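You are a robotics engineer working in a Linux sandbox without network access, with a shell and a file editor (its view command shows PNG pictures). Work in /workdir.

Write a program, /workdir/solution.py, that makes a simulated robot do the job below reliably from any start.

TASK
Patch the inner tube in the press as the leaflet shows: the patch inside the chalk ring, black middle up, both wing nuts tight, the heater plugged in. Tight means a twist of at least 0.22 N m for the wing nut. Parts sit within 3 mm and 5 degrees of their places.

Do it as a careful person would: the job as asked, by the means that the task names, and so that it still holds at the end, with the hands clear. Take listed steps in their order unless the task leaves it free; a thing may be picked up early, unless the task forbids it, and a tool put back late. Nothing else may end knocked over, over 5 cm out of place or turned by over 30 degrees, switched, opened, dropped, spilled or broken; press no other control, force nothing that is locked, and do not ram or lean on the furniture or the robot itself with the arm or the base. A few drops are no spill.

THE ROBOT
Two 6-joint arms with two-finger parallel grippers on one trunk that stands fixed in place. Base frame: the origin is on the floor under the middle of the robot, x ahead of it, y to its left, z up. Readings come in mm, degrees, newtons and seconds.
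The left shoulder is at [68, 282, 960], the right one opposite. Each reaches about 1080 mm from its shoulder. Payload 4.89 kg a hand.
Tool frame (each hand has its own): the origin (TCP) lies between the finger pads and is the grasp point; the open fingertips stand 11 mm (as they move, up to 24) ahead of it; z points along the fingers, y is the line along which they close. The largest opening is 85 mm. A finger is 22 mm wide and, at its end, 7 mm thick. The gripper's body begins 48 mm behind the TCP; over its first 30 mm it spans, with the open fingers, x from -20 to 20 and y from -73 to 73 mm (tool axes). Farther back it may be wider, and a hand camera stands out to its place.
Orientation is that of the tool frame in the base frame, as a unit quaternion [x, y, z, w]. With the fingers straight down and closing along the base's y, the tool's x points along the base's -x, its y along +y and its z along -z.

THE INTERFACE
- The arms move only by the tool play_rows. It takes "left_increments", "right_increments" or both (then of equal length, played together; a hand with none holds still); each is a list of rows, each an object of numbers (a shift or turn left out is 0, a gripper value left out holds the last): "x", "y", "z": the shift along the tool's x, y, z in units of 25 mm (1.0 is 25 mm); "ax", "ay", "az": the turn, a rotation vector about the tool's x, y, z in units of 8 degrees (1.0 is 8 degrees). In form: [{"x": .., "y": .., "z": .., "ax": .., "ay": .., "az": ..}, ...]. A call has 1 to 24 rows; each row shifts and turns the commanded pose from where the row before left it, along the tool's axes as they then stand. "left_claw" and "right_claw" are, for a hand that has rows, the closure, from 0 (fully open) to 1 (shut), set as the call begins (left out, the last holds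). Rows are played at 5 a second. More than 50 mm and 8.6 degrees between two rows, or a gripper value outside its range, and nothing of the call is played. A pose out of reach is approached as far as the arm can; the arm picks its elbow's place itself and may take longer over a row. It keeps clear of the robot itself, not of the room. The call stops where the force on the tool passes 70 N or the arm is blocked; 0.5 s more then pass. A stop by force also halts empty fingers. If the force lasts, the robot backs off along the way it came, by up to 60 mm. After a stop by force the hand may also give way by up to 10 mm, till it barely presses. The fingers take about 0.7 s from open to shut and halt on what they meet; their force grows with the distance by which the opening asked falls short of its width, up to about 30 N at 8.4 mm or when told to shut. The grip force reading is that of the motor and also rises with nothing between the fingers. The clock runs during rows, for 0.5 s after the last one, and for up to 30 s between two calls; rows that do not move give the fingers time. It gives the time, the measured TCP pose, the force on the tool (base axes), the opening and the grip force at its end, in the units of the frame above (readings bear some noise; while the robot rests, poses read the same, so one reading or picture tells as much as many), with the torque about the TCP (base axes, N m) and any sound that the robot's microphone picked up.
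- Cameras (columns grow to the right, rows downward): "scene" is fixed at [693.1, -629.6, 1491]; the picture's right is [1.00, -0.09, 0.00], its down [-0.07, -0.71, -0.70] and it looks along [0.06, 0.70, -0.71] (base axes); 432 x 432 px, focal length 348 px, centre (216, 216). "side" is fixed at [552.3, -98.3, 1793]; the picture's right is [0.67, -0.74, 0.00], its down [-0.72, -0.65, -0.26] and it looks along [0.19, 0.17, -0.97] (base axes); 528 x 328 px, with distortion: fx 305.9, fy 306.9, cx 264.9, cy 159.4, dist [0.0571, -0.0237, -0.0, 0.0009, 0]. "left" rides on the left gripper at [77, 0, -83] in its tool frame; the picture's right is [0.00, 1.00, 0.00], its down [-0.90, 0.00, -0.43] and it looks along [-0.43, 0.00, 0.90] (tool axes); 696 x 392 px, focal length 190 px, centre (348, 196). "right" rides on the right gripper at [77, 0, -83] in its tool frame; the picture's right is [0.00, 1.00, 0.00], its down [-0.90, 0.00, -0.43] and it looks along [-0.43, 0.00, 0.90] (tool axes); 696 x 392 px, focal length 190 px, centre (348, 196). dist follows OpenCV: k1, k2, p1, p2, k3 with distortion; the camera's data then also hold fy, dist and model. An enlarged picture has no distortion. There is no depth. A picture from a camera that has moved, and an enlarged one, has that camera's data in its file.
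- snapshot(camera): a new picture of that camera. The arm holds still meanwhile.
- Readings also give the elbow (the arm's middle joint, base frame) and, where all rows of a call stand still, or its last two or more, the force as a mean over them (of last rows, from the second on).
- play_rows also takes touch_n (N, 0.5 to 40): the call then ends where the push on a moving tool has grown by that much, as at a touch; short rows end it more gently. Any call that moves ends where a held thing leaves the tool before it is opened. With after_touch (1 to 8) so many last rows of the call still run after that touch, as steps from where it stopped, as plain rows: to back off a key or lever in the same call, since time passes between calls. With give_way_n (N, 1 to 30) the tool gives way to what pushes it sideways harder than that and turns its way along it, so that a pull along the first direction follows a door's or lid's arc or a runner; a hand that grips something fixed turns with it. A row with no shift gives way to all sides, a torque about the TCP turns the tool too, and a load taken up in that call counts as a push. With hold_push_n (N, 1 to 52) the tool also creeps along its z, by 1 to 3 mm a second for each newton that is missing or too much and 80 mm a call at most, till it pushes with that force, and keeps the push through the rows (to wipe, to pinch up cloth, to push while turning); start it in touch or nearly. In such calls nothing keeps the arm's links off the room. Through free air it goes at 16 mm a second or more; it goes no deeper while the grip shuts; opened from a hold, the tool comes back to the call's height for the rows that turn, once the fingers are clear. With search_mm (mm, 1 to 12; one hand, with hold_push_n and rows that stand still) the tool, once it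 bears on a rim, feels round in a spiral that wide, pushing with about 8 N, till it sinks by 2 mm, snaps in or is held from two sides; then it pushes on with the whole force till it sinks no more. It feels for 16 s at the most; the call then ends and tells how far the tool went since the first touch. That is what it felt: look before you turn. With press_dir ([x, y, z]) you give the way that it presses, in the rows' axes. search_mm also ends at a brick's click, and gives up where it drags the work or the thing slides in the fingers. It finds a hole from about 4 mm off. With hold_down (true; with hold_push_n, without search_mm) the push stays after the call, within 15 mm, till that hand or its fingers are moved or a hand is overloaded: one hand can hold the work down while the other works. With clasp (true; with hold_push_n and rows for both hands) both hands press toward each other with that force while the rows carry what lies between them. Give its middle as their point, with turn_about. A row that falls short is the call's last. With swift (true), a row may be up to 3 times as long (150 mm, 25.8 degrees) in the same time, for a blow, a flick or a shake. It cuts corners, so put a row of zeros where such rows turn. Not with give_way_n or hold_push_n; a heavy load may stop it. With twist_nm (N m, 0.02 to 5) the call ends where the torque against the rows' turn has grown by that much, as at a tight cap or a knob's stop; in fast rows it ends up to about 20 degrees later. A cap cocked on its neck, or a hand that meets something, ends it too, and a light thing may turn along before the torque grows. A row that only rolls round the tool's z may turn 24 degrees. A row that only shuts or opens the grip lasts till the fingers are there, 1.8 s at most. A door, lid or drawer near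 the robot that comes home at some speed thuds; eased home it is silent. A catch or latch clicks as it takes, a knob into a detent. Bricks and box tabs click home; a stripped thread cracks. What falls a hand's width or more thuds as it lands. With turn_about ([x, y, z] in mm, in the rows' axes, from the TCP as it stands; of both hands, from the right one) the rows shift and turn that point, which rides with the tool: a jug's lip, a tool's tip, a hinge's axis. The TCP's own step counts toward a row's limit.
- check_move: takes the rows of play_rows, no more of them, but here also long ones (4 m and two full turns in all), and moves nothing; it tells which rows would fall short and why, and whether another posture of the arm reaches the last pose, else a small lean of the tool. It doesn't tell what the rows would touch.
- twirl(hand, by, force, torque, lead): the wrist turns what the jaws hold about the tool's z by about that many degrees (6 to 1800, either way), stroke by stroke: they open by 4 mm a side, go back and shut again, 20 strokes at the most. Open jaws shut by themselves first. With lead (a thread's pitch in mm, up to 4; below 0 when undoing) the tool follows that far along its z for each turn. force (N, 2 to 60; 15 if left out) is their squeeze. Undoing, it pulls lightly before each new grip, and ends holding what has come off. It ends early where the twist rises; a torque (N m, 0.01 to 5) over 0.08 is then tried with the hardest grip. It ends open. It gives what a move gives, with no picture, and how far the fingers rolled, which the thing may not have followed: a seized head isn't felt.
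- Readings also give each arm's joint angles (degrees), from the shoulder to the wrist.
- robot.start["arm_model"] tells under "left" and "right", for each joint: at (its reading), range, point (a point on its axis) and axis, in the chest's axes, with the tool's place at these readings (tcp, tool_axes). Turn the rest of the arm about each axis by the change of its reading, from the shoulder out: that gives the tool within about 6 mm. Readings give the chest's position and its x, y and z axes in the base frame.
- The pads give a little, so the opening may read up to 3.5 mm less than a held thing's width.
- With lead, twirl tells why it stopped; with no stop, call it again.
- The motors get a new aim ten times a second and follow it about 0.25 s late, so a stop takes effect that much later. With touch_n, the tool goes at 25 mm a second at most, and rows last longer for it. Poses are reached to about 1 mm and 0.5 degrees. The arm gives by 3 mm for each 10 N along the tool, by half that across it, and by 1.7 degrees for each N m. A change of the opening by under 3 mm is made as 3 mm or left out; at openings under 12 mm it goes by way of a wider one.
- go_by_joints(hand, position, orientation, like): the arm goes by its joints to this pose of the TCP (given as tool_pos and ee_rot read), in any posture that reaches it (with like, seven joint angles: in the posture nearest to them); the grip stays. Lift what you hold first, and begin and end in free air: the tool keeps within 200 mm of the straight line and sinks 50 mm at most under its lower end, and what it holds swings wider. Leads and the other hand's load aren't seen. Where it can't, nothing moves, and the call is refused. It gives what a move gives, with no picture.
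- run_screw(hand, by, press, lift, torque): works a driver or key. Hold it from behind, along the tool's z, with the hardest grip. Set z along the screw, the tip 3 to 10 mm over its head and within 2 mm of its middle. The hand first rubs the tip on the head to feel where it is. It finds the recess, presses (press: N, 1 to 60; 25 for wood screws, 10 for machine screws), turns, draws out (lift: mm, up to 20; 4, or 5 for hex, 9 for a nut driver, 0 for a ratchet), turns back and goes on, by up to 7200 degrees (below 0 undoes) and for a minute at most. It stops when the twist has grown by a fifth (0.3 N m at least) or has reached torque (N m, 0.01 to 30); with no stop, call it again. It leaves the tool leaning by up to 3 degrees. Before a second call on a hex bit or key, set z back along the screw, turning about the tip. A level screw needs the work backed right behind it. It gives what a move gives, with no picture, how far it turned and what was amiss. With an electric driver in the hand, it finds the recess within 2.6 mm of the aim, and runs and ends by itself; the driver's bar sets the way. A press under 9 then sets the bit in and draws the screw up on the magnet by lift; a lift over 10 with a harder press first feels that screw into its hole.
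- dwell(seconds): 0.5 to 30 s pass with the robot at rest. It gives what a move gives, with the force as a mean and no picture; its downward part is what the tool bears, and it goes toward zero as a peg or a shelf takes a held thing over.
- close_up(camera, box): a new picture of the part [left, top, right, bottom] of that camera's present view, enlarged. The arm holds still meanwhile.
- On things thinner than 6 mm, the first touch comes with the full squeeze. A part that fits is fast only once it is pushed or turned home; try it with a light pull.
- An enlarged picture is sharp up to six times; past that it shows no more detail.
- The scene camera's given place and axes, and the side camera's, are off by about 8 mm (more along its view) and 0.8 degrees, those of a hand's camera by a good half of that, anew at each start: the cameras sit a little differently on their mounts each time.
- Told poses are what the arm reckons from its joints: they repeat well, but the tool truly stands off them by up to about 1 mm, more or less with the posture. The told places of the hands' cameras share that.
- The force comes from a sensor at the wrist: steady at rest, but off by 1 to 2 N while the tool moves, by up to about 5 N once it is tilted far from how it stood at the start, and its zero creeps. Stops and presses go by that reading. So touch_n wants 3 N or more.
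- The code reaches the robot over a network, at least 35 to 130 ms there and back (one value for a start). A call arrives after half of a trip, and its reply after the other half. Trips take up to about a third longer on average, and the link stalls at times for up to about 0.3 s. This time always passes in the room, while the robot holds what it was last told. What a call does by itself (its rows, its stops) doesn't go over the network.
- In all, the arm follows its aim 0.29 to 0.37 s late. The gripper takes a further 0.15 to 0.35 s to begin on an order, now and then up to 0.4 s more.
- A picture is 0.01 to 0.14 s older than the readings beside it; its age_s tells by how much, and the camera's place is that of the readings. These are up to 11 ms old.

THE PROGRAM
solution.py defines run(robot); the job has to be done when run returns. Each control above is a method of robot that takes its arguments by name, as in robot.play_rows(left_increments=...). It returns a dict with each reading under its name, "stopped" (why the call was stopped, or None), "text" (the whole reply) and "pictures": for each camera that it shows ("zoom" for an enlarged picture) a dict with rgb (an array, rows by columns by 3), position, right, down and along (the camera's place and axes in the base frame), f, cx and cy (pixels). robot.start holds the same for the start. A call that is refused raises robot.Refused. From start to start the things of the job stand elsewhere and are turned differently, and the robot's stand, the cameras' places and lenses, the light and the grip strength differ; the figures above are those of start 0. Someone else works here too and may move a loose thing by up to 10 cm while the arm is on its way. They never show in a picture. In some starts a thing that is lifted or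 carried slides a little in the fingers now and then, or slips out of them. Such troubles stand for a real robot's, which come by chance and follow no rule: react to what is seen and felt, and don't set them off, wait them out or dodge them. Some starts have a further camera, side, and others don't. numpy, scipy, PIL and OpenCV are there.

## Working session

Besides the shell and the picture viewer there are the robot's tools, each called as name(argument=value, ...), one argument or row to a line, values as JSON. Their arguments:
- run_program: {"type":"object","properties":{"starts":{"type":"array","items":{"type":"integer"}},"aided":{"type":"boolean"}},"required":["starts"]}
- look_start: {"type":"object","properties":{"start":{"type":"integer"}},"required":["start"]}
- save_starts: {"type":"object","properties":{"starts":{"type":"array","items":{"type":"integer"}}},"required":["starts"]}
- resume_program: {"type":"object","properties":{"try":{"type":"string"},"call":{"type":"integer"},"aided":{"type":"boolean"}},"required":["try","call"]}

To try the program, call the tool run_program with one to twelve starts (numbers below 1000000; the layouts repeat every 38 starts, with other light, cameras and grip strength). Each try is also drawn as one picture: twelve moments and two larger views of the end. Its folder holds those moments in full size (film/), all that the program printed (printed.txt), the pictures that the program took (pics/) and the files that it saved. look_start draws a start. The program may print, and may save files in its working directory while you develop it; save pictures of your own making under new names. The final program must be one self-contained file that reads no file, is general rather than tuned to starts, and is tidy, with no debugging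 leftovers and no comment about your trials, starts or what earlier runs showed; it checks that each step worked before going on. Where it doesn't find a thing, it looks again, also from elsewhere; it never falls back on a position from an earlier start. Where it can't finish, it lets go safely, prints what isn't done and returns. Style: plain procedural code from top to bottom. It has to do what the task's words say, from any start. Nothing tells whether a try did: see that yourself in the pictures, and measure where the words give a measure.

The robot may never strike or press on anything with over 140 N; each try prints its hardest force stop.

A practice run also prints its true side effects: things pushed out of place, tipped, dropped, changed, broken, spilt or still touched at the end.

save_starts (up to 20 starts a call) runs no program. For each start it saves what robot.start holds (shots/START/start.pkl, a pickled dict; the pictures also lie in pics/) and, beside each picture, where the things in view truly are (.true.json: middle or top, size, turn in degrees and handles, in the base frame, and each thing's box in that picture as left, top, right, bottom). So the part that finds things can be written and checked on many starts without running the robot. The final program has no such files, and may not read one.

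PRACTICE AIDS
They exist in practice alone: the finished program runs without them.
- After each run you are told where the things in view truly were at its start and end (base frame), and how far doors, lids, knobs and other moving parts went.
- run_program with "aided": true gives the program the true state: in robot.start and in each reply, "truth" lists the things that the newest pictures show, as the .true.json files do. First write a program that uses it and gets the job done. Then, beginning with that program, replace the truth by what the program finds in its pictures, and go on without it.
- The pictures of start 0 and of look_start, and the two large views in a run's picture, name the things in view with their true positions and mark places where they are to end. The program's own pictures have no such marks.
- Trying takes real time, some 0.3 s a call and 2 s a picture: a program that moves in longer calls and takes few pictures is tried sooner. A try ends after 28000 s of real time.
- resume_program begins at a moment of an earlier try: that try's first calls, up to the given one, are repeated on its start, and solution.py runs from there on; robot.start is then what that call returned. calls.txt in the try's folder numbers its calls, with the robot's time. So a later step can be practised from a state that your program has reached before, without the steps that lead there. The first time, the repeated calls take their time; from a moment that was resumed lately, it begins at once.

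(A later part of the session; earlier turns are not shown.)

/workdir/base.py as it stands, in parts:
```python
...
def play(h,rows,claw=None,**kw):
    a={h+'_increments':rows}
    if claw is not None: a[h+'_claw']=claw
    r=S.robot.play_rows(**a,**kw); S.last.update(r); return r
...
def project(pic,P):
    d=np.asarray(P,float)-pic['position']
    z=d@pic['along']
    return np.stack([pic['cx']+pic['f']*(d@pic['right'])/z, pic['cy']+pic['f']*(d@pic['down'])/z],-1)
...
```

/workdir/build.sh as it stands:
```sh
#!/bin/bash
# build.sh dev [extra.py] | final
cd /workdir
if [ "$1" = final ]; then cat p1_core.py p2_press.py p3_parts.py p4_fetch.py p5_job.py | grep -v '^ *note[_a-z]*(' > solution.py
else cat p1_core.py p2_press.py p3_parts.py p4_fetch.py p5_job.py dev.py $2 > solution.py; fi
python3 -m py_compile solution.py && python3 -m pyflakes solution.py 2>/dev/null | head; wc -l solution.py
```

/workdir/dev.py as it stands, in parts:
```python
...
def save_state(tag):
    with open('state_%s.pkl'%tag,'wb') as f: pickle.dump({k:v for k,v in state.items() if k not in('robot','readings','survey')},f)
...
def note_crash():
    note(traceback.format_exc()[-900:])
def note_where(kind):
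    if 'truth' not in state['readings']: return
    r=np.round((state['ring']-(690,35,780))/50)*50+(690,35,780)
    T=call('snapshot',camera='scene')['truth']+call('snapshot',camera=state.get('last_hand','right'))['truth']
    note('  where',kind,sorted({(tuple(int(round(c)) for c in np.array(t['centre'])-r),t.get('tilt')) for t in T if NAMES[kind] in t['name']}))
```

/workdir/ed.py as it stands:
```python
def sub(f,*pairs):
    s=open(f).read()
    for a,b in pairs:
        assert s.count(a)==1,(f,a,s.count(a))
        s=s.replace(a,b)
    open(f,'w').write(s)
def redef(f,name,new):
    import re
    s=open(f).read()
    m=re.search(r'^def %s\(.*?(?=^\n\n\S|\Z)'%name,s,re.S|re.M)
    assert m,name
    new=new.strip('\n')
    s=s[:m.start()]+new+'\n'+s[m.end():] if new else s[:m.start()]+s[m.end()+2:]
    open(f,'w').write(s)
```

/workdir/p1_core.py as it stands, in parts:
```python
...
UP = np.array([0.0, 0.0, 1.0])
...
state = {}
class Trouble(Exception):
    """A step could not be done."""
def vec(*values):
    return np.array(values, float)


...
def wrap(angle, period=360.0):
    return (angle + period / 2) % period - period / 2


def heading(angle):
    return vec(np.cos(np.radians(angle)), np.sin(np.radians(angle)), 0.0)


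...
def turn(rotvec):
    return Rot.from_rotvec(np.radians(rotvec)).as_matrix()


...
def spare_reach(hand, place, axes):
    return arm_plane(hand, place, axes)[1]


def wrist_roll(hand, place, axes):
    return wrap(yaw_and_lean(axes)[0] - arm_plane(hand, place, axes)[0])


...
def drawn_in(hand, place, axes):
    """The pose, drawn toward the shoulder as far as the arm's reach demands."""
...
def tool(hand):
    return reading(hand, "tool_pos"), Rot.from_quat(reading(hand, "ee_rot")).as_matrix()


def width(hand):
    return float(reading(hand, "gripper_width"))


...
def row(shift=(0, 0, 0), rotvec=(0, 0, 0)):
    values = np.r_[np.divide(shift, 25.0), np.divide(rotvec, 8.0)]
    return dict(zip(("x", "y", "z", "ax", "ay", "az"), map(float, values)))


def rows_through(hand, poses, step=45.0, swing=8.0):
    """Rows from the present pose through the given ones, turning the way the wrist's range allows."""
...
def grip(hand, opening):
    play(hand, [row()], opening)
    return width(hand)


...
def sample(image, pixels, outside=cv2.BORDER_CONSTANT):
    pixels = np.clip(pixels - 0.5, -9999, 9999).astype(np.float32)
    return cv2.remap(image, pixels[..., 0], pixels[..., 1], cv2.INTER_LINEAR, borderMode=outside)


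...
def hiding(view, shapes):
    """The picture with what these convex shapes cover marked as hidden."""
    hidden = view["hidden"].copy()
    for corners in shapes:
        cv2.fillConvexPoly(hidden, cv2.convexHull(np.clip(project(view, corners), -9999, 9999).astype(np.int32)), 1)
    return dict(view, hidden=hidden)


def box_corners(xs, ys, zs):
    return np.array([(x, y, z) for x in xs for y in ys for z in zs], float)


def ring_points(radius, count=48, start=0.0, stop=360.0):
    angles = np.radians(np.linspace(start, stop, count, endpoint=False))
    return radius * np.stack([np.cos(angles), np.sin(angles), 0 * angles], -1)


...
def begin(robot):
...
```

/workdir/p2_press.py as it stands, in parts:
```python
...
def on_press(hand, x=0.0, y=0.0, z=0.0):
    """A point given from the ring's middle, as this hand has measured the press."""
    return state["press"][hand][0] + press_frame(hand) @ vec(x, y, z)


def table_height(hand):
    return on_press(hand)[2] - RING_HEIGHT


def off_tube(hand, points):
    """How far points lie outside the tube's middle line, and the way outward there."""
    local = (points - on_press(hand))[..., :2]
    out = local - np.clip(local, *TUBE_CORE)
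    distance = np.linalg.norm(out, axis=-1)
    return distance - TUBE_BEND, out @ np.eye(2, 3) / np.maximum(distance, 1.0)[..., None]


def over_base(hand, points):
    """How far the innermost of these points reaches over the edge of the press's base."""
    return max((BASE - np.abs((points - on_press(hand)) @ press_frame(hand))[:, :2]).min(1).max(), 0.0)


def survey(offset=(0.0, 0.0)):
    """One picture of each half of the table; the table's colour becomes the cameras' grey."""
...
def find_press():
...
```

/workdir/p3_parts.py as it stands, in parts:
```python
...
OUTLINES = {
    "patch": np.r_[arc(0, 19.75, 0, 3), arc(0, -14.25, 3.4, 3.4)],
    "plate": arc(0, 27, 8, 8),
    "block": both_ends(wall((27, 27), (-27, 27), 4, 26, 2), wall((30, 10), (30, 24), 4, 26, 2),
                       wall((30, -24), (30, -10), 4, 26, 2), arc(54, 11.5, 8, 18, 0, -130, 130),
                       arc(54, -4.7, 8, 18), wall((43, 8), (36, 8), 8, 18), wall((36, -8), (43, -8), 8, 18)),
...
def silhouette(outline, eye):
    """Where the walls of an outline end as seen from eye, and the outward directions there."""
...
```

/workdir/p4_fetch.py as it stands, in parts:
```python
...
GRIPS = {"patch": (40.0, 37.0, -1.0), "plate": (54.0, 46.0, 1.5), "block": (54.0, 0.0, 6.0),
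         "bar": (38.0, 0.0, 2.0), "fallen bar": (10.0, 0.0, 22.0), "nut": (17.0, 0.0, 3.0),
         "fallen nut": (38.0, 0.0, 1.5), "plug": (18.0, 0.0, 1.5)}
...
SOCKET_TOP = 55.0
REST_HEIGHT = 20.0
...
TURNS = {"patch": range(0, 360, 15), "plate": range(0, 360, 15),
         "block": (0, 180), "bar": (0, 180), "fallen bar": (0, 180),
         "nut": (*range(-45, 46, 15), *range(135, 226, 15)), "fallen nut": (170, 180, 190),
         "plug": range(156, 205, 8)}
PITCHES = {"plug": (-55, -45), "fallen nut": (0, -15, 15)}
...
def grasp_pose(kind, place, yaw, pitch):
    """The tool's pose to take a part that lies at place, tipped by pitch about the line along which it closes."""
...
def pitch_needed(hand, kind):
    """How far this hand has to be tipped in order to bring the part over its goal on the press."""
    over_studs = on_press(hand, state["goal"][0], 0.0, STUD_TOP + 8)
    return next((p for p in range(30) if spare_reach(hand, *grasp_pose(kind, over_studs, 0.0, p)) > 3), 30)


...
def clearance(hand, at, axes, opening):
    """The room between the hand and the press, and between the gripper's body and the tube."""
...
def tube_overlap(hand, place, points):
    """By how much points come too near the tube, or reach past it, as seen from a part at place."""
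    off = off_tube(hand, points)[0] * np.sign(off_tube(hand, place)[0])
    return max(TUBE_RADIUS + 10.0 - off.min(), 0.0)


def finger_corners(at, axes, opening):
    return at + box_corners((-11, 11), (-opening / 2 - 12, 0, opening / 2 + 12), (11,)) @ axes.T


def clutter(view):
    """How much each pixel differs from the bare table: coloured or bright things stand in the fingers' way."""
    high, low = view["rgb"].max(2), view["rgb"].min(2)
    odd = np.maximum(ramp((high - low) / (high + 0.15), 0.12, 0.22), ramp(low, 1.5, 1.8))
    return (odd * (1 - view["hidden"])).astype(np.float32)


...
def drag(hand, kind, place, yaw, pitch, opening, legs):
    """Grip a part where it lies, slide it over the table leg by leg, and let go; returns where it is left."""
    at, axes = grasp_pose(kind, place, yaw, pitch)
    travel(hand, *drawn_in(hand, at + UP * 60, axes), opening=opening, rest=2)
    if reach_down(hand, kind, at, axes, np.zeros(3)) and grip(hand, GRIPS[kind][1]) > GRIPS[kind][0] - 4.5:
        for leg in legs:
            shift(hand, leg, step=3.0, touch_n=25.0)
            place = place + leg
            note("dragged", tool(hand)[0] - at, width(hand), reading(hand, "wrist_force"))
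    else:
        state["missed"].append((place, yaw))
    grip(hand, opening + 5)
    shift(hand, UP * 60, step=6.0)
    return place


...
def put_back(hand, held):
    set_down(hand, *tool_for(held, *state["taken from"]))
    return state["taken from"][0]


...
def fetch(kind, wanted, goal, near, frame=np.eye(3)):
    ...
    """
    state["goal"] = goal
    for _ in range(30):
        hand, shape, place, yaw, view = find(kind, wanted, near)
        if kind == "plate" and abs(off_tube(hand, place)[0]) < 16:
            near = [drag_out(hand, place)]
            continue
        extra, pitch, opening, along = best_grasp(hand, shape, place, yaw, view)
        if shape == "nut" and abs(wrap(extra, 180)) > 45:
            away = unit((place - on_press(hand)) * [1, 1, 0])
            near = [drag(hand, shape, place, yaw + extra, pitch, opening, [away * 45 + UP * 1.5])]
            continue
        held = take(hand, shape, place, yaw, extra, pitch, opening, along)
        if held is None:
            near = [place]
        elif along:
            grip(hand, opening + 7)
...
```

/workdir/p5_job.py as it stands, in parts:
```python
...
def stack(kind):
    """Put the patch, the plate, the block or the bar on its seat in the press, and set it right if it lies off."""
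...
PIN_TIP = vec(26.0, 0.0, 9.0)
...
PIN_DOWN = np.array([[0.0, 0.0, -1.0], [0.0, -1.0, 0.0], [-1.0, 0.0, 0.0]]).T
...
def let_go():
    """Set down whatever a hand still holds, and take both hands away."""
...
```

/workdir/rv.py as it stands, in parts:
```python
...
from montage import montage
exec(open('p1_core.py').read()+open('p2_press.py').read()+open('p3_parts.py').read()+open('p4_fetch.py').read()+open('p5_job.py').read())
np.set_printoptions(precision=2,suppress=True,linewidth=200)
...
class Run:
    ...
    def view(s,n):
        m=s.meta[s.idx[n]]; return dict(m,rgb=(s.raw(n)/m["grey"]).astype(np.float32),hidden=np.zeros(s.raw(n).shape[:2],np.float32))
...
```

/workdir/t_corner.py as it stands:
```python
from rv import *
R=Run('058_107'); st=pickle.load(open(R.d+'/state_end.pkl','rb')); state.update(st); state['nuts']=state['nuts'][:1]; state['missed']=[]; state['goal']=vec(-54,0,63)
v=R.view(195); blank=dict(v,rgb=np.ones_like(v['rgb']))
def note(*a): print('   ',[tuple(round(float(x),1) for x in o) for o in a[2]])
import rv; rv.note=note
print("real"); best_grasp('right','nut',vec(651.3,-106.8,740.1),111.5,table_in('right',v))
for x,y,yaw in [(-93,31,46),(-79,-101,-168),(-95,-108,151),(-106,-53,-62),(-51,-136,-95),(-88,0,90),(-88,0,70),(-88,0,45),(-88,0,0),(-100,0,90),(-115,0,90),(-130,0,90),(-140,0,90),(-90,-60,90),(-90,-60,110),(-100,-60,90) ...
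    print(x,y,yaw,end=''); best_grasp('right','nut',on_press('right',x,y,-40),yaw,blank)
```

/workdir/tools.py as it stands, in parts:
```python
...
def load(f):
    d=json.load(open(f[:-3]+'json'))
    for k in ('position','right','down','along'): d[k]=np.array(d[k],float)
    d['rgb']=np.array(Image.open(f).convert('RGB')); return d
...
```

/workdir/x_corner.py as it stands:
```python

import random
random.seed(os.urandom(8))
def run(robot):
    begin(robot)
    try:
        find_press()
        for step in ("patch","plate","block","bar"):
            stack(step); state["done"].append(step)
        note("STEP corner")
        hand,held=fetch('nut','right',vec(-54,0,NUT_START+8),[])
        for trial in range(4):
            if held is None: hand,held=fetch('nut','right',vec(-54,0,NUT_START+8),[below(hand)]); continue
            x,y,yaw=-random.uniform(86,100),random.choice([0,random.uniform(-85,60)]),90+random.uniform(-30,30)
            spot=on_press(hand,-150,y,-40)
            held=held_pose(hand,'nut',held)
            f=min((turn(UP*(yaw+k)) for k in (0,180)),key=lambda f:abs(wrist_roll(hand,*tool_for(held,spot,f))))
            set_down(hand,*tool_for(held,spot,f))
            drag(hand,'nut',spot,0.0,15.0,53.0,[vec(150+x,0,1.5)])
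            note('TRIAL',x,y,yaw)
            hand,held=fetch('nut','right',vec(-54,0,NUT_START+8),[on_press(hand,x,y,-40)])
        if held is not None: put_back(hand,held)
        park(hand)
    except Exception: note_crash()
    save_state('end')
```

```bash
cd /workdir; for s in 28 4 31 5 8; do echo == $s; sed -n '/STEP corner/,$p' runs/059_start$s/log.txt | grep "TRIAL\|grasp\|gripped\|dragged\|stopped\|SOUND" | awk '{ $2=""; print }' | sed 's/) (.*//' | cut -c1-90; done
```

```text
== 28
191  grasp nut ((0.45 0 0 31.00 0
202  gripped nut 16.80 [31.8] [-0.54 0.07 -0.21] [-0.20 0.00 0.60]
215  stopped touch [540.2 60.0 766.7] [0.00 -0.40 0.10]
232  dragged [54.2 0.62 1.56] 39.20 [0.00 0.40 -0.50]
236  TRIAL -94.80 23.40 83.97
240  grasp nut ((9.16 285 15 51.98 0
254  dragged [-44.6 10.0 2.06] 38.40 [0.10 0.30 -0.90]
262  grasp nut ((1.98 30 0 32.35 0
276  gripped nut 16.80 [31.5] [-0.33 -0.71 -0.61] [-0.10 0.00 0.50]
289  stopped touch [541.0 76.6 769.5] [0.40 -0.10 1.10]
298  stopped touch [535.4 76.4 781.0] [-0.20 0.20 -0.50]
302  stopped touch [535.7 76.8 775.8] [0.00 -0.40 0.00]
306  TRIAL -90.79 40.41 118.61
310  grasp nut ((1.07 -15 0 31.00 0
322  gripped nut 16.80 [31.7] [-0.03 -0.26 -0.81] [-0.10 0.40 0.10]
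336  stopped touch [539.2 -33.6 766.5] [0.40 0.20 1.20]
354  dragged [57.6 -0.65 1.66] 39.20 [-0.10 -0.20 -0.20]
358  TRIAL -91.60 -70.54 87.20
362  grasp nut ((1.96 0 0 24.00 0
378  gripped nut 16.80 [31.9] [0.45 -0.77 0.19] [0.80 0.00 0.60]
393  stopped touch [540.1 85.8 770.3] [0.20 -0.20 1.10]
405  stopped touch [536.4 86.8 782.0] [0.00 -0.40 0.10]
407  stopped touch [536.0 86.5 782.2] [0.00 -1.00 0.20]
411  TRIAL -94.38 50.50 110.13
416  grasp nut ((1.70 0 0 31.00 0
429  gripped nut 16.80 [31.6] [-0.10 0.65 0.49] [0.40 0.00 1.90]
443  stopped touch [539.9 86.6 768.5] [-0.20 -0.50 0.30]
== 4
207  grasp nut ((1.02 0 0 31.00 0
221  gripped nut 16.80 [37.1] [-0.16 -0.18 -0.50] [0.30 -0.50 0.20]
233  stopped touch [540.4 35.0 774.5] [0.90 -0.40 2.80]
250  dragged [46.8 0.24 0.87] 16.80 [-19.9 -2.70 5.3]
256  TRIAL -94.89 0 66.69
260  grasp nut ((47.60 270 15 53.00 0
272  dragged [-42.7 5.5 2.87] 39.10 [3.8 0.40 4.6]
281  grasp nut ((4.64 300 0 48.37 0
294  dragged [-46.0 6.6 3.00] 16.80 [0.60 0.00 1.00]
303  grasp nut ((0.93 0 0 31.00 0
316  gripped nut 16.80 [37.1] [-0.07 0.16 0.60] [-0.10 -0.30 1.60]
329  stopped touch [540.5 56.2 767.5] [0.20 0.70 1.20]
346  dragged [53.5 0.49 2.77] 39.10 [0.60 0.90 0.60]
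351  TRIAL -96.61 21.15 82.38
355  grasp nut ((0.62 0 0 31.00 0
369  gripped nut 16.80 [36.9] [0.19 0.25 0.40] [0.10 0.00 2.00]
383  stopped touch [539.3 57.8 767.2] [0.10 -0.30 1.90]
401  dragged [50.3 0.46 0.77] 39.10 [-2.40 1.30 1.00]
405  TRIAL -98.98 23.28 91.29
410  grasp nut ((8.57 255 0 51.98 0
423  dragged [-43.6 10.1 1.10] 38.40 [0.60 -0.40 1.10]
431  grasp nut ((1.26 15 0 31.00 0
445  gripped nut 16.80 [36.8] [0.02 0.73 -0.60] [-0.70 0.10 2.00]
458  stopped touch [541.2 83.4 766.8] [0.10 0.50 2.00]
476  dragged [56.6 -0.40 1.17] 16.80 [-1.10 0.70 2.00]
481  TRIAL -92.07 47.34 73.89
485  grasp nut ((3.21 195 15 31.00 0
497  gripped nut 16.80 [37.1] [0.33 0.37 0.47] [0.40 0.90 1.80]
507  stopped touch [590.4 81.5 769.4] [0.70 0.80 2.20]
== 31
209  grasp nut ((7.66 255 0 51.98 0
222  dragged [-32.3 -33.3 2.02] 38.30 [0.40 0.70 -0.20]
230  grasp nut ((1.05 180 0 31.00 0
243  gripped nut 16.80 [42.1] [-0.04 -0.22 0.32] [0.40 0.80 -0.20]
257  stopped touch [589.1 -13.1 767.7] [0.20 -0.20 0.40]
276  dragged [61.3 0.11 0.39] 38.00 [-0.50 -0.30 -0.30]
280  TRIAL -89.25 0 107.33
284  grasp nut ((13.25 255 15 51.98 0
298  dragged [-45.4 0.60 1.99] 38.30 [0.70 -0.90 -0.60]
306  grasp nut ((1.85 210 0 32.35 0
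316  gripped nut 16.80 [41.9] [0.43 -0.16 1.02] [0.10 0.60 0.10]
330  stopped touch [589.6 -15.6 768.1] [1.20 1.10 0.50]
347  dragged [59.2 0.81 1.89] 39.10 [-0.20 -0.40 -0.40]
351  TRIAL -90.74 0 90.85
355  grasp nut ((11.68 270 15 53.00 0
368  dragged [-45.0 -0.26 0.99] 39.10 [1.30 -0.70 -1.70]
376  grasp nut ((2.79 315 0 42.43 0
388  gripped nut 16.80 [41.6] [0.09 0.65 0.62] [0.50 0.10 0.10]
403  stopped touch [589.8 -12.5 767.7] [0.30 0.10 0.50]
420  dragged [60.9 0.21 1.49] 16.80 [-0.20 -1.20 -1.20]
426  TRIAL -88.76 0 108.40
430  grasp nut ((2.94 345 15 31.00 0
442  gripped nut 16.80 [41.6] [0.20 0.20 -0.01] [0.10 -0.80 -0.90]
455  stopped touch [588.5 -23.5 769.1] [1.40 1.20 0.50]
473  dragged [59.1 -0.34 2.19] 39.10 [-0.30 -0.60 -1.00]
477  TRIAL -91.40 -6.15 93.98
482  grasp nut ((11.93 270 15 53.00 0
495  dragged [-45.2 -3.1 1.69] 39.10 [0.60 -1.10 -1.10]
504  grasp nut ((2.73 315 0 42.43 0
514  gripped nut 16.80 [41.7] [-0.60 -0.14 0.22] [0.70 -0.50 -0.10]
527  stopped touch [603.2 -24.6 767.5] [0.20 0.40 0.60]
== 5
186  grasp nut ((1.11 180 0 31.00 0
198  gripped nut 0.00 [25.7] [0.34 -0.51 -0.05] [0.50 0.10 0.40]
207  grasp nut ((0.81 180 0 31.00 0
220  gripped nut 16.80 [31.8] [1.11 0.48 0.65] [0.20 0.60 0.40]
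233  stopped touch [590.9 -155.1 780.1] [0.10 0.50 1.00]
249  dragged [34.3 1.97 13.4] 11.30 [0.70 0.00 -0.70]
253  TRIAL -99.45 10.64 107.25
257  grasp nut ((1.00 345 0 31.00 0
265  gripped nut 16.80 [32.0] [0.13 -0.17 -0.95] [1.10 1.10 0.00]
277  stopped touch [588.0 -199.4 766.0] [1.30 0.30 -0.10]
295  dragged [58.3 -0.31 1.53] 39.10 [-0.70 1.20 -0.10]
299  TRIAL -92.06 -35.38 90.77
303  grasp nut ((3.05 225 0 42.43 0
313  gripped nut 16.80 [32.3] [-0.52 -0.12 -0.35] [0.50 0.80 0.80]
326  stopped touch [588.6 -149.4 766.5] [0.00 0.90 1.30]
344  dragged [57.4 0.34 1.73] 39.10 [0.80 0.70 -0.30]
348  TRIAL -92.67 17.67 81.66
352  grasp nut ((11.71 270 15 53.00 0
365  dragged [-41.5 -19.6 2.43] 39.10 [0.70 0.30 0.10]
374  grasp nut ((0.97 0 0 31.00 0
387  gripped nut 16.80 [31.8] [-0.05 0.15 -0.65] [0.60 0.80 0.70]
400  stopped touch [589.9 -199.0 765.9] [0.80 0.90 0.10]
416  dragged [53.2 -0.20 1.73] 16.80 [-5.8 0.60 1.40]
421  TRIAL -95.29 -32.68 114.72
426  grasp nut ((2.97 195 15 31.00 0
437  gripped nut 16.80 [32.1] [-0.03 -0.50 0.33] [0.40 0.70 0.20]
447  stopped touch [643.5 -198.5 768.8] [0.10 -0.10 0.60]
== 8
206  grasp nut ((0.82 180 0 31.00 0
218  gripped nut 16.70 [29.6] [-1.03 -0.35 0.94] [0.40 -0.80 0.40]
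233  stopped touch [689.6 -65.5 768.6] [1.00 0.10 0.00]
251  dragged [49.5 0.25 0.91] 38.30 [0.50 0.20 -0.30]
255  TRIAL -99.55 0 106.40
259  grasp nut ((5.83 210 15 25.35 0
272  gripped nut 16.70 [29.4] [-0.22 -0.53 0.01] [0.90 0.70 -0.30]
286  stopped touch [688.3 -67.3 769.9] [1.30 0.00 0.20]
304  dragged [52.3 0.63 0.21] 39.20 [-0.40 -0.30 -0.50]
308  TRIAL -97.48 -4.08 83.21
312  grasp nut ((8.87 285 15 51.98 0
326  dragged [-45.6 -1.05 0.81] 38.90 [1.00 -0.20 0.20]
334  grasp nut ((1.69 330 0 32.35 0
344  gripped nut 16.70 [29.3] [-0.31 0.08 0.64] [0.10 0.20 -0.20]
358  stopped touch [689.1 -64.9 768.3] [0.80 -0.30 0.40]
375  dragged [50.7 0.95 2.21] 38.90 [0.40 -0.10 -0.50]
379  TRIAL -99.12 0 105.35
383  grasp nut ((6.70 240 15 48.37 0
397  dragged [-44.3 -0.11 0.81] 16.70 [1.10 0.70 -0.80]
406  grasp nut ((0.86 180 0 31.00 0
418  gripped nut 16.70 [29.6] [0.60 -0.35 0.04] [0.90 0.70 -0.60]
431  stopped touch [689.7 -64.8 767.3] [1.50 -0.10 0.60]
450  dragged [63.1 0.45 1.01] 39.20 [-2.10 -0.10 -0.50]
454  TRIAL -86.40 0 90.16
458  grasp nut ((17.73 270 15 53.00 0
471  dragged [-45.6 1.47 1.61] 39.20 [0.70 0.40 -0.70]
479  grasp nut ((2.92 225 0 42.43 0
492  gripped nut 16.70 [29.6] [0.36 -0.45 0.54] [0.90 -0.50 -0.20]
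505  stopped touch [708.2 -64.2 768.0] [0.90 0.00 0.60]
```

```bash
cd /workdir && sed -n '/STEP corner/,$p' runs/059_start10/log.txt | cut -c1-170 | head -70
```

```text
212 #141 STEP corner
212 #141 likely nut 0.68 [747.0 170.7 740.3]
212 #141 likely nut 0.67 [760.5 -64.8 740.5]
212 #141 likely fallen nut 0.38 [687.0 34.2 740.3]
212 #141 likely fallen nut 0.48 [966.0 -84.3 740.3]
212 #141 likely fallen nut 0.37 [970.5 -114.3 740.5]
212 #141 likely fallen nut 0.36 [994.5 -166.8 740.5]
217 #143 inspect right ((0.77 nut [745.8 170.8 740.5] 100.99) (0.29 fallen nut [747.1 172.9 740.5] -5.61))
217 #143 grasp nut ((0.80 345 0 31.00 0) (0.90 0 0 31.00 0) (1.05 165 0 31.00 0))
222 #145 hover nut 0.85 [745.7 170.7 740.5] [-0.12 -0.14 0.00] -0.19
228 #150 reached [-0.31 0.13 0.41] [-0.00 0.00 0.00] [0.40 -0.60 0.20]
230 #151 gripped nut 16.80 [32.8] [-0.31 0.23 0.31] [0.60 -0.40 0.80]
236 #154 held nut 0.73 16.80 [-0.48 0.10 0.08] [0.29 -1.68 0.29]
244 #156 stopped touch [689.7 87.4 768.3] [1.20 -0.30 0.30]
254 #160 stopped touch [685.6 85.4 782.7] [-1.50 -0.60 1.50]
257 #162 stopped touch [685.7 85.5 782.5] [-0.80 -1.10 1.00]
257 #162 reached [0.21 -0.03 12.9] [0.00 0.00 0.00] [-0.80 -1.10 1.00]
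261 #164 TRIAL -86.58 50.82 93.82
261 #164 likely nut 0.67 [760.5 -64.8 740.5]
261 #164 likely fallen nut 0.38 [687.0 34.2 740.3]
261 #164 likely fallen nut 0.48 [966.0 -84.3 740.3]
261 #164 likely fallen nut 0.37 [970.5 -114.3 740.5]
261 #164 likely fallen nut 0.36 [994.5 -166.8 740.5]
265 #166 inspect right ((0.77 nut [690.1 86.7 740.5] 93.60) (0.69 nut [761.0 -66.5 740.5] 11.57))
265 #166 grasp nut ((1.38 -15 0 31.00 0) (1.65 165 0 31.00 0) (1.90 -15 0 24.00 0))
269 #168 hover nut 0.85 [689.9 86.8 740.5] [-0.20 0.06 0.00] -0.64
276 #173 reached [-0.63 0.32 0.21] [-0.00 0.00 0.00] [0.00 0.60 0.10]
278 #174 gripped nut 16.80 [32.9] [-0.63 0.32 0.31] [-0.50 0.50 0.70]
283 #177 held nut 0.76 16.80 [-0.31 0.12 -0.06] [0.19 -1.79 -0.09]
291 #179 stopped touch [690.4 36.3 784.7] [0.30 -0.10 0.80]
302 #183 reached [-0.12 0.80 0.08] [0.00 0.00 0.00] [-1.30 -1.00 -0.30]
307 #185 dragged [50.7 0.80 3.5] 29.20 [-1.10 -0.70 -0.20]
311 #187 TRIAL -99.88 0 118.57
311 #187 likely nut 0.67 [760.5 -64.8 740.5]
311 #187 likely fallen nut 0.38 [687.0 34.2 740.3]
311 #187 likely fallen nut 0.48 [966.0 -84.3 740.3]
311 #187 likely fallen nut 0.37 [970.5 -114.3 740.5]
311 #187 likely fallen nut 0.36 [994.5 -166.8 740.5]
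316 #189 inspect right ((0.71 nut [761.1 -66.5 740.5] 11.89) (0.38 fallen nut [762.1 -63.3 740.5] -79.63))
316 #189 grasp nut ((4.53 45 0 42.43 0) (4.80 60 0 48.37 0) (5.14 30 0 32.35 0))
320 #191 hover nut 0.87 [760.6 -66.0 740.5] [-0.47 0.55 0.00] 0.24
327 #196 reached [1.17 0.07 0.11] [-0.00 0.00 0.00] [-0.60 -0.80 -0.40]
328 #197 gripped nut 16.80 [32.7] [1.17 0.17 0.21] [-0.60 -0.50 -0.20]
332 #200 held nut 0.76 16.80 [0.44 -0.20 -0.21] [-0.21 -2.68 4.1]
339 #202 stopped touch [690.3 35.0 784.1] [0.60 -0.40 0.90]
350 #206 reached [-0.42 -0.00 -0.62] [0.00 0.00 0.00] [-0.40 -0.80 0.60]
356 #208 dragged [45.0 2.00 2.68] 16.80 [-19.1 0.90 8.3]
361 #210 TRIAL -98.29 0 72.34
361 #210 likely fallen nut 0.38 [687.0 34.2 740.3]
361 #210 likely fallen nut 0.48 [966.0 -84.3 740.3]
361 #210 likely fallen nut 0.37 [970.5 -114.3 740.5]
361 #210 likely fallen nut 0.36 [994.5 -166.8 740.5]
365 #212 inspect right ((0.43 fallen nut [751.9 62.9 740.5] 0.21) (0.37 nut [737.7 37.5 740.5] 21.49))
368 #214 inspect right ((0.39 fallen nut [751.5 62.9 740.5] 0.94) (0.32 fallen nut [738.3 45.1 740.5] 83.57))
371 #216 inspect right ((0.44 fallen nut [965.9 -75.5 740.5] -43.77) (0.29 fallen nut [973.7 -123.0 740.5] 39.69))
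373 #218 inspect right ((0.45 fallen nut [965.7 -75.7 740.5] -41.84) (0.31 nut [997.9 -163.8 740.5] 167.82))
382 #223 likely fallen nut 0.49 [751.5 49.2 740.3]
382 #223 likely fallen nut 0.48 [964.5 -76.8 740.5]
382 #223 likely fallen nut 0.38 [970.5 -114.3 740.5]
382 #223 likely fallen nut 0.37 [991.5 -165.3 740.5]
391 #226 inspect right ((0.47 fallen nut [752.0 63.6 740.5] -1.06) (0.40 nut [737.7 37.5 740.5] 22.73))
391 #226 grasp fallen nut ((28.59 180 -15 52.10 0) (29.90 180 -15 45.10 0) (36.56 170 -15 46.78 0))
399 #229 hover fallen nut 0.52 [755.3 63.7 740.5] [3.3 0.07 0.00] 2.91
406 #234 stopped touch [756.9 63.2 771.2] [-1.30 -0.60 0.70]
409 #236 stopped touch [756.7 63.2 771.4] [-0.80 -1.40 0.70]
409 #236 reached [0.19 -0.50 4.8] [-0.00 0.00 0.00] [-0.80 -1.40 0.70]
409 #236 gripped fallen nut 52.40 [0.30] [0.19 -0.50 4.8] [-0.80 -1.40 0.70]
411 #238 likely fallen nut 0.44 [739.5 35.7 740.3]
411 #238 likely fallen nut 0.48 [964.5 -76.8 740.5]
411 #238 likely fallen nut 0.38 [970.5 -114.3 740.5]
```

```bash
cd /workdir && grep -n -B8 -A6 "70 N\|force on\|passes\|overload" runs/059_start10/log.txt | cut -c1-190 | head -40; grep "stopped" runs/059_start10/log.txt | grep -v touch | cut -c1-200; tail -12 runs/059_start10/log.txt | cut -c1-160
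```

```text
1270 #669 stopped touch [754.1 72.0 814.7] [-4.6 2.50 3.5]
1273 #671 stopped touch [753.6 73.5 814.9] [-3.4 2.70 2.90]
1273 #671 reached [-4.4 3.4 50.4] [-0.00 0.00 0.00] [-3.4 2.70 2.90]
1273 #671 gripped fallen nut 48.50 [0.00] [-4.4 3.4 50.4] [-3.4 2.70 2.90]
1275 #673 Traceback (most recent call last):
  File "solution.py", line 1481, in run
    hand,held=fetch('nut','right',vec(-54,0,NUT_START+8),[on_press(hand,x,y,-40)])
              ~~~~~^^^^^^^^^^^^^^^^^^^^^^^^^^^^^^^^^^^^^^^^^^^^^^^^^^^^^^^^^^^^^^^
  File "solution.py", line 1015, in fetch
    raise Trouble(f"the {kind} could not be picked up")
<run_path>.Trouble: the nut could not be picked up
```

```bash
cd /workdir && sed -n '/^411 #238/,$p' runs/059_start10/log.txt | grep "grasp\|gripped\|dragged\|stalled\|SOUND" | sed 's/) (.*//' | cut -c1-130
```

```text
446 #255 grasp fallen nut ((33.86 180 -15 52.10 0
464 #265 gripped fallen nut 52.40 [0.40] [0.28 0.39 4.4] [-0.50 -0.60 1.10]
475 #270 grasp fallen nut ((34.49 170 -15 53.78 0
493 #280 gripped fallen nut 54.40 [0.00] [-0.27 0.33 5.1] [-1.10 -1.00 1.60]
504 #285 grasp fallen nut ((37.62 170 -15 53.78 0
522 #295 gripped fallen nut 54.10 [0.00] [0.04 0.26 5.0] [-1.20 -0.90 1.00]
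534 #300 grasp fallen nut ((36.45 180 -15 52.10 0
552 #310 gripped fallen nut 52.40 [0.30] [-0.06 0.03 4.4] [-1.40 -0.60 1.20]
564 #315 grasp fallen nut ((38.79 180 -15 52.10 0
579 #322 gripped fallen nut 52.40 [0.20] [0.15 0.60 4.7] [-0.70 -0.80 0.50]
590 #327 grasp fallen nut ((43.17 170 -15 46.78 0
606 #335 gripped fallen nut 47.30 [0.00] [0.16 -0.06 5.8] [-1.00 -0.90 1.10]
618 #340 grasp fallen nut ((46.79 180 -15 52.10 0
636 #350 gripped fallen nut 52.40 [0.10] [0.84 0.62 4.2] [-0.90 -0.20 0.70]
647 #355 grasp fallen nut ((48.25 170 -15 46.78 0
665 #365 gripped fallen nut 47.30 [0.70] [0.70 0.97 6.6] [0.20 -1.20 1.40]
677 #370 grasp fallen nut ((63.71 170 -15 53.78 0
692 #378 gripped fallen nut 54.40 [0.00] [-0.07 0.29 3.2] [-0.20 0.30 -0.40]
704 #383 grasp fallen nut ((68.11 170 -15 53.78 0
722 #393 gripped fallen nut 54.40 [0.10] [-0.71 -0.06 3.1] [-0.40 -0.50 0.30]
734 #398 grasp fallen nut ((72.05 170 -15 53.78 0
750 #405 gripped fallen nut 54.40 [0.60] [-0.01 -0.03 3.5] [-1.10 -0.30 1.10]
762 #410 grasp fallen nut ((76.47 170 -15 53.78 0
779 #420 gripped fallen nut 54.40 [0.00] [-0.40 -0.12 3.3] [-0.90 -0.60 0.60]
791 #425 grasp fallen nut ((79.32 170 -15 53.78 0
809 #435 gripped fallen nut 54.40 [0.30] [-0.02 0.74 3.1] [-0.30 -0.70 1.20]
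821 #440 grasp fallen nut ((84.24 170 -15 53.78 0
839 #450 gripped fallen nut 54.40 [0.20] [0.46 0.21 3.6] [-0.70 -0.60 0.80]
851 #455 grasp fallen nut ((86.98 170 -15 53.78 0
869 #465 gripped fallen nut 54.40 [0.00] [0.25 0.29 3.4] [-0.50 -0.40 1.20]
881 #470 grasp fallen nut ((91.83 170 -15 53.78 0
898 #480 gripped fallen nut 54.40 [0.00] [-0.08 0.13 3.5] [-1.20 0.40 0.40]
910 #485 grasp fallen nut ((96.28 170 -15 53.78 0
928 #495 gripped fallen nut 54.40 [0.60] [0.21 0.32 3.2] [-1.30 -0.30 0.60]
940 #500 grasp fallen nut ((100.73 170 -15 53.78 0
955 #507 gripped fallen nut 54.40 [0.10] [-0.17 -0.35 3.6] [-1.40 -0.10 0.40]
967 #512 grasp fallen nut ((104.99 170 -15 53.78 0
985 #522 gripped fallen nut 54.40 [0.10] [-0.54 0.05 3.5] [-1.00 -0.20 0.80]
997 #527 grasp fallen nut ((107.80 170 -15 53.78 0
1014 #537 gripped fallen nut 54.40 [0.90] [0.16 -0.17 3.2] [-0.90 -0.30 0.10]
1026 #542 grasp fallen nut ((112.17 190 0 46.78 0
1042 #552 gripped fallen nut 47.30 [0.10] [-4.5 6.6 49.0] [-0.50 1.20 -0.90]
1054 #557 grasp fallen nut ((112.12 170 -15 53.78 0
1071 #567 gripped fallen nut 54.40 [0.10] [0.29 0.16 3.5] [-1.00 0.10 0.70]
1083 #572 grasp fallen nut ((116.17 190 0 46.78 0
1099 #582 gripped fallen nut 47.60 [0.10] [-4.8 4.4 50.6] [-3.4 4.9 1.70]
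1111 #587 grasp fallen nut ((115.86 170 -15 53.78 0
1129 #597 gripped fallen nut 54.40 [0.70] [0.17 -0.06 3.2] [-1.50 0.10 0.70]
1140 #602 grasp fallen nut ((120.51 190 0 46.78 0
1156 #612 gripped fallen nut 47.90 [0.10] [-4.6 4.7 49.8] [-4.8 3.0 2.20]
1168 #617 grasp fallen nut ((120.76 170 -15 53.78 0
1186 #627 gripped fallen nut 54.40 [0.20] [-0.21 0.20 3.2] [-1.50 -0.20 0.10]
1198 #632 grasp fallen nut ((123.43 170 -15 53.78 0
1215 #641 gripped fallen nut 54.40 [0.10] [-0.42 -0.18 3.4] [-1.10 0.50 0.60]
1227 #646 grasp fallen nut ((124.48 190 0 46.78 0
1244 #656 gripped fallen nut 46.80 [0.10] [-4.7 2.76 47.1] [-7.6 1.10 3.7]
1256 #661 grasp fallen nut ((128.38 190 0 46.78 0
1273 #671 gripped fallen nut 48.50 [0.00] [-4.4 3.4 50.4] [-3.4 2.70 2.90]
```

```bash
cd /workdir && cat runs/05[018]_*/log.txt | grep " grasp " | sed 's/.* grasp \([a-z ]*\) ((\([0-9.]*\) .*/\2 \1/' | sort -rn | head -12 | tr '\n' ';'; python3 - <<'E'
from ed import *
redef('p4_fetch.py','best_grasp','''def grasp_cost(hand, place, at, axes, opening):
    """How cramped or strained the hand is at a grasp of the part at place; infinite where it would hit something."""
    room, roll = clearance(hand, at, axes, opening), abs(wrist_roll(hand, at, axes))
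    reach = min(spare_reach(hand, at + UP * rise, axes) for rise in (0, 50))
    if room < 1.5:
        return np.inf
    return (max(12 - room, 0) ** 2 / 5 + tube_overlap(hand, place, finger_corners(at, axes, opening)) / 4
            + 2 * max(3 - reach, 0) + roll / 300 + 50 * (roll > 170))


def best_grasp(hand, kind, place, yaw, view):
    """The grasp with the most room for the hand: (turn from the part's yaw, pitch, opening, shift along the part).

    For a nut beside the press, turns that only serve to drag it away are weighed as well.
    """
    outline, frame = OUTLINES[kind], turn(UP * yaw)
    busy = clutter(hiding(view, [place + silhouette(outline, (view["place"] - place) @ frame)[0] @ frame.T]))
    on_table = place[2] < table_height(hand) + REST_HEIGHT / 2
    cornered = kind.endswith("nut") and over_base(hand, place + ring_points(70.0)) > 0
    turns = {*TURNS[kind], *range(0, 360, 15)} if cornered else TURNS[kind]
    pitches = PITCHES.get(kind, (pitch_needed(hand, kind), -15, 15, -28, 28))
    options = []
    for extra, along, room in product(turns, (0, -58, 58) if kind.endswith("bar") else (0,), (14, 7)):
        between = outline[:, :2] @ turn(UP * extra)[:2, :2]
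        span = max(2 * np.abs(between[np.abs(between[:, 0]) < 14, 1]).max(), GRIPS[kind][0])
        point, opening = place + heading(yaw) * along, span + room
        beside, across = np.linspace(span / 2 + 2, opening / 2 + 10, 6), np.linspace(-13, 13, 9)
        prints, sweep = (point + box_corners(across, ys, (4,)) @ turn(UP * (yaw + extra)).T
                         for ys in (np.r_[-beside, beside], np.linspace(-1, 1, 21) * (opening / 2 + 9)))
        blocked = 30 * sample(busy, project(view, prints[None])).mean() + 3 * over_base(hand, sweep)
        missed = sum(np.linalg.norm(old - point) < 8 and abs(wrap(old_yaw - yaw - extra, 180)) < 7
                     for old, old_yaw in state["missed"])
        askew = abs(wrap(extra, 180)) * (kind not in ("patch", "plate")) if extra in TURNS[kind] else 70
        cost = blocked * on_table + 5 / room + 4 * missed + (askew / 30) ** 2 + abs(along) / 20
        for pitch in pitches:
            cramped = grasp_cost(hand, place, *grasp_pose(kind, point, yaw + extra, pitch), opening)
            options.append((cost + cramped + abs(pitch - pitches[0]) / 7, extra, pitch, opening, along))
    note("grasp", kind, sorted(options)[:3])
    if min(options)[0] == np.inf:
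        raise Trouble(f"the {kind} lies where the hand has no room")
    return min(options)[1:]
''')
sub('p4_fetch.py',
('''        if shape == "nut" and abs(wrap(extra, 180)) > 45:''','''        if extra not in TURNS[shape]:'''),
('''and grip(hand, GRIPS[kind][1]) > GRIPS[kind][0] - 4.5:''','''and grip(hand, GRIPS[kind][1]) > GRIPS[kind][1] + 3:'''))
E
python3 t_corner.py | head -8; cat > t_corner2.py <<'E'
from rv import *
import rv,time
R=Run('058_107'); st=pickle.load(open(R.d+'/state_end.pkl','rb')); state.update(st); state['nuts']=state['nuts'][:1]; state['missed']=[]; state['goal']=vec(-54,0,63)
v=R.view(195); blank=dict(v,rgb=np.ones_like(v['rgb']))
last=[]
def note(*a): last[:]=a[2]
rv.note=note
rng=np.random.default_rng(1)
for kind in ('fallen nut','nut','plug','bar'):
  bad=[];n=0;t=time.time()
  if kind=='bar': state['done']=['patch','plate','block']; state['nuts']=[]
  if kind=='plug': state['nuts']=st['nuts']
  for k in range(400):
    p=vec(rng.uniform(-150,150),rng.uniform(-160,160),-40); P=on_press('right',*p); yaw=rng.uniform(-180,180)
    pts=P+OUTLINES[kind][:,:2]@turn(UP*yaw)[:,:2].T
    if over_base('right',pts)>0 or np.abs(off_tube('right',pts)[0]).min()<18: continue
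    n+=1
    try:
        g=best_grasp('right',kind,P,yaw,blank)
        if last[0][0]>25: bad.append((int(p[0]),int(p[1]),int(yaw),int(last[0][0])))
    except Trouble: bad.append((int(p[0]),int(p[1]),int(yaw),'inf'))
    if n==50: break
  print(kind,n,len(bad),bad,(time.time()-t)/n)
E
python3 t_corner2.py
```

```text
9.87 fallen nut;9.75 plug;8.10 plug;7.83 nut;6.66 nut;6.58 bar;6.10 nut;6.03 plug;5.93 bar;5.49 nut;5.34 plate;5.30 bar;real
    [(5.8, 270.0, 0.0, 53.0, 0.0), (6.2, 270.0, 0.0, 46.0, 0.0), (6.7, 285.0, 0.0, 52.0, 0.0)]
-93 31 46    [(4.8, -45.0, 15.0, 42.4, 0.0), (5.2, -45.0, 15.0, 35.4, 0.0), (5.3, 135.0, -15.0, 42.4, 0.0)]
-79 -101 -168    [(4.3, 225.0, 0.0, 42.4, 0.0), (5.5, 225.0, 0.0, 35.4, 0.0), (5.6, 210.0, 0.0, 25.3, 0.0)]
-95 -108 151    [(0.5, 180.0, 0.0, 31.0, 0.0), (0.7, 195.0, 0.0, 31.0, 0.0), (0.8, 165.0, 0.0, 31.0, 0.0)]
-106 -53 -62    [(3.1, 135.0, 0.0, 35.4, 0.0), (3.7, 150.0, 15.0, 32.3, 0.0), (3.8, 150.0, 0.0, 32.3, 0.0)]
-51 -136 -95    [(1.8, 180.0, 0.0, 24.0, 0.0), (1.9, 0.0, 0.0, 24.0, 0.0), (2.2, 195.0, 0.0, 24.0, 0.0)]
-88 0 90    [(8.5, 270.0, 15.0, 53.0, 0.0), (9.0, 90.0, -15.0, 53.0, 0.0), (10.4, 270.0, 15.0, 46.0, 0.0)]
fallen nut 50 0 [] 0.1075697660446167
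nut 50 1 [(94, -10, -81, 31)] 0.16119325637817383
plug 50 21 [(86, 0, -98, 'inf'), (118, -72, 175, 188), (135, -87, -121, 193), (108, 134, 156, 176), (-119, 7, 128, 'inf'), (77, -109, -108, 'inf'), (89, 125, 172, 240), (104, 67, -107, 192), (-101, 103, 99, 'inf'), (133, 97, -77, 72), (148, 145, -149, 543), (90, -53, -57, 'inf'), (-116, -17, -140, 'inf'), (-107, 30, 114, 'inf'), (63, 119, -82, 41), (49, 136, -163, 309), (117, 129, -171, 389), (-86, -24, 78, 61), (141, 108, -176, 389), (135, -4, -160, 361), (101, 77, 169, 211)] 0.038844575881958006
bar 50 2 [(128, 115, -69, 44), (98, 144, 116, 51)] 0.048941850662231445
```

```bash
cd /workdir && for f in $(grep -l "DROP plug" runs/*/log.txt); do echo "$(dirname $f|cut -c6-) $(grep -A2 'DROP plug' $f | grep 'DROP\|where' | cut -d' ' -f3- | tr '\n' ' ' | cut -c1-90) | $(sed -n '/DROP plug/,$p' $f | grep -m1 'grasp plug' | cut -d' ' -f5-8) $(grep -c snap $f)"; done; echo; for f in $(grep -l "DROP patch" runs/*/log.txt); do echo "$(dirname $f|cut -c6-) $(grep -A2 'DROP patch' $f | grep 'DROP\|where' | cut -d' ' -f3- | tr '\n' ' ' | cut -c1-100)"; done; echo; for f in runs/05[018]_*/log.txt; do awk '/STEP/{s=$4} /left the tool/{print s}' $f; done | sort | uniq -c
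```

```text
049_start27 DROP plug [15.3 -23.2 126.7]   where plug (((170 -96 -31) 90))  | ((0.98 180 -55 32.00 1

049_start11 DROP patch [-1.38 -0.75 104.3]   where patch (((-1 -1 1) 0)) 
049_start15 DROP patch [0.38 0.32 60.4]   where patch (((0 0 1) 0)) 
049_start2 DROP patch [-0.03 0.14 38.0]   where patch (((0 0 1) 0)) 
049_start22 DROP patch [1.08 0.61 82.8]   where patch (((-161 61 -19) 0)) 
049_start31 DROP patch [0.83 0.93 38.5]   where patch (((1 1 1) 0)) 
049_start34 DROP patch [0.13 -1.11 60.4]   where patch (((0 0 1) 0)) 
049_start7 DROP patch [-11.7 18.2 124.0]   where patch (((-12 19 1) 0)) 

      7 bar
      4 block
      1 patch
      2 plate
      4 wing
```

```bash
cd /workdir && cat > x_drop3.py <<'E'

import random
random.seed(os.urandom(8))
LEFT=dict(patch=3,plug=3)
_fetch=fetch
def fetch(kind,*a,**k):
    state['kind']=kind
    return _fetch(kind,*a,**k)
_carry=carry
def carry(hand,place,axes):
    kind=state['kind']
    if LEFT.get(kind,0)<=0: return _carry(hand,place,axes)
    LEFT[kind]-=1
    global travel
    _travel=travel
    def fake(hand,place,axes,**o):
        here,now=tool(hand); height=state["ring"][2]+125.0
        stops=[drawn_in(hand,vec(p[0],p[1],height),a) for p,a in ((here,now),(place,axes)) if p[2]<height-1]
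        rows=rows_through(hand,stops+[(place,axes)],25.0)
        k=random.randint(1,max(2,len(rows)-(5 if kind=='patch' else 2)))
        for f in range(0,k-1,24): play(hand,rows[f:min(f+24,k-1)])
        w=width(hand); play(hand,rows[k-1:k+2]+[row()]*4,w+10)
        note('DROP',kind,tool(hand)[0]-state['ring']); grip(hand,GRIPS[kind][1]); note_where(kind)
        return 'left the tool'
    travel=fake
    try: return _carry(hand,place,axes)
    finally: travel=_travel

def run(robot):
    begin(robot)
    try:
        find_press()
        for step in ("patch","plate","block","bar"):
            note('STEP',step); stack(step); state["done"].append(step)
        note('STEP plug')
        for _ in range(5):
            hand, held = fetch("plug", "right", UP * (SOCKET_TOP + 12) - PIN_DOWN @ PIN_TIP, [], PIN_DOWN)
            if held is not None: note('GOT'); put_back(hand,held); break
            survey()
    except Exception: note_crash()
    let_go()
    save_state('end')
E
./build.sh dev x_drop3.py
```

```text
1511 solution.py
```

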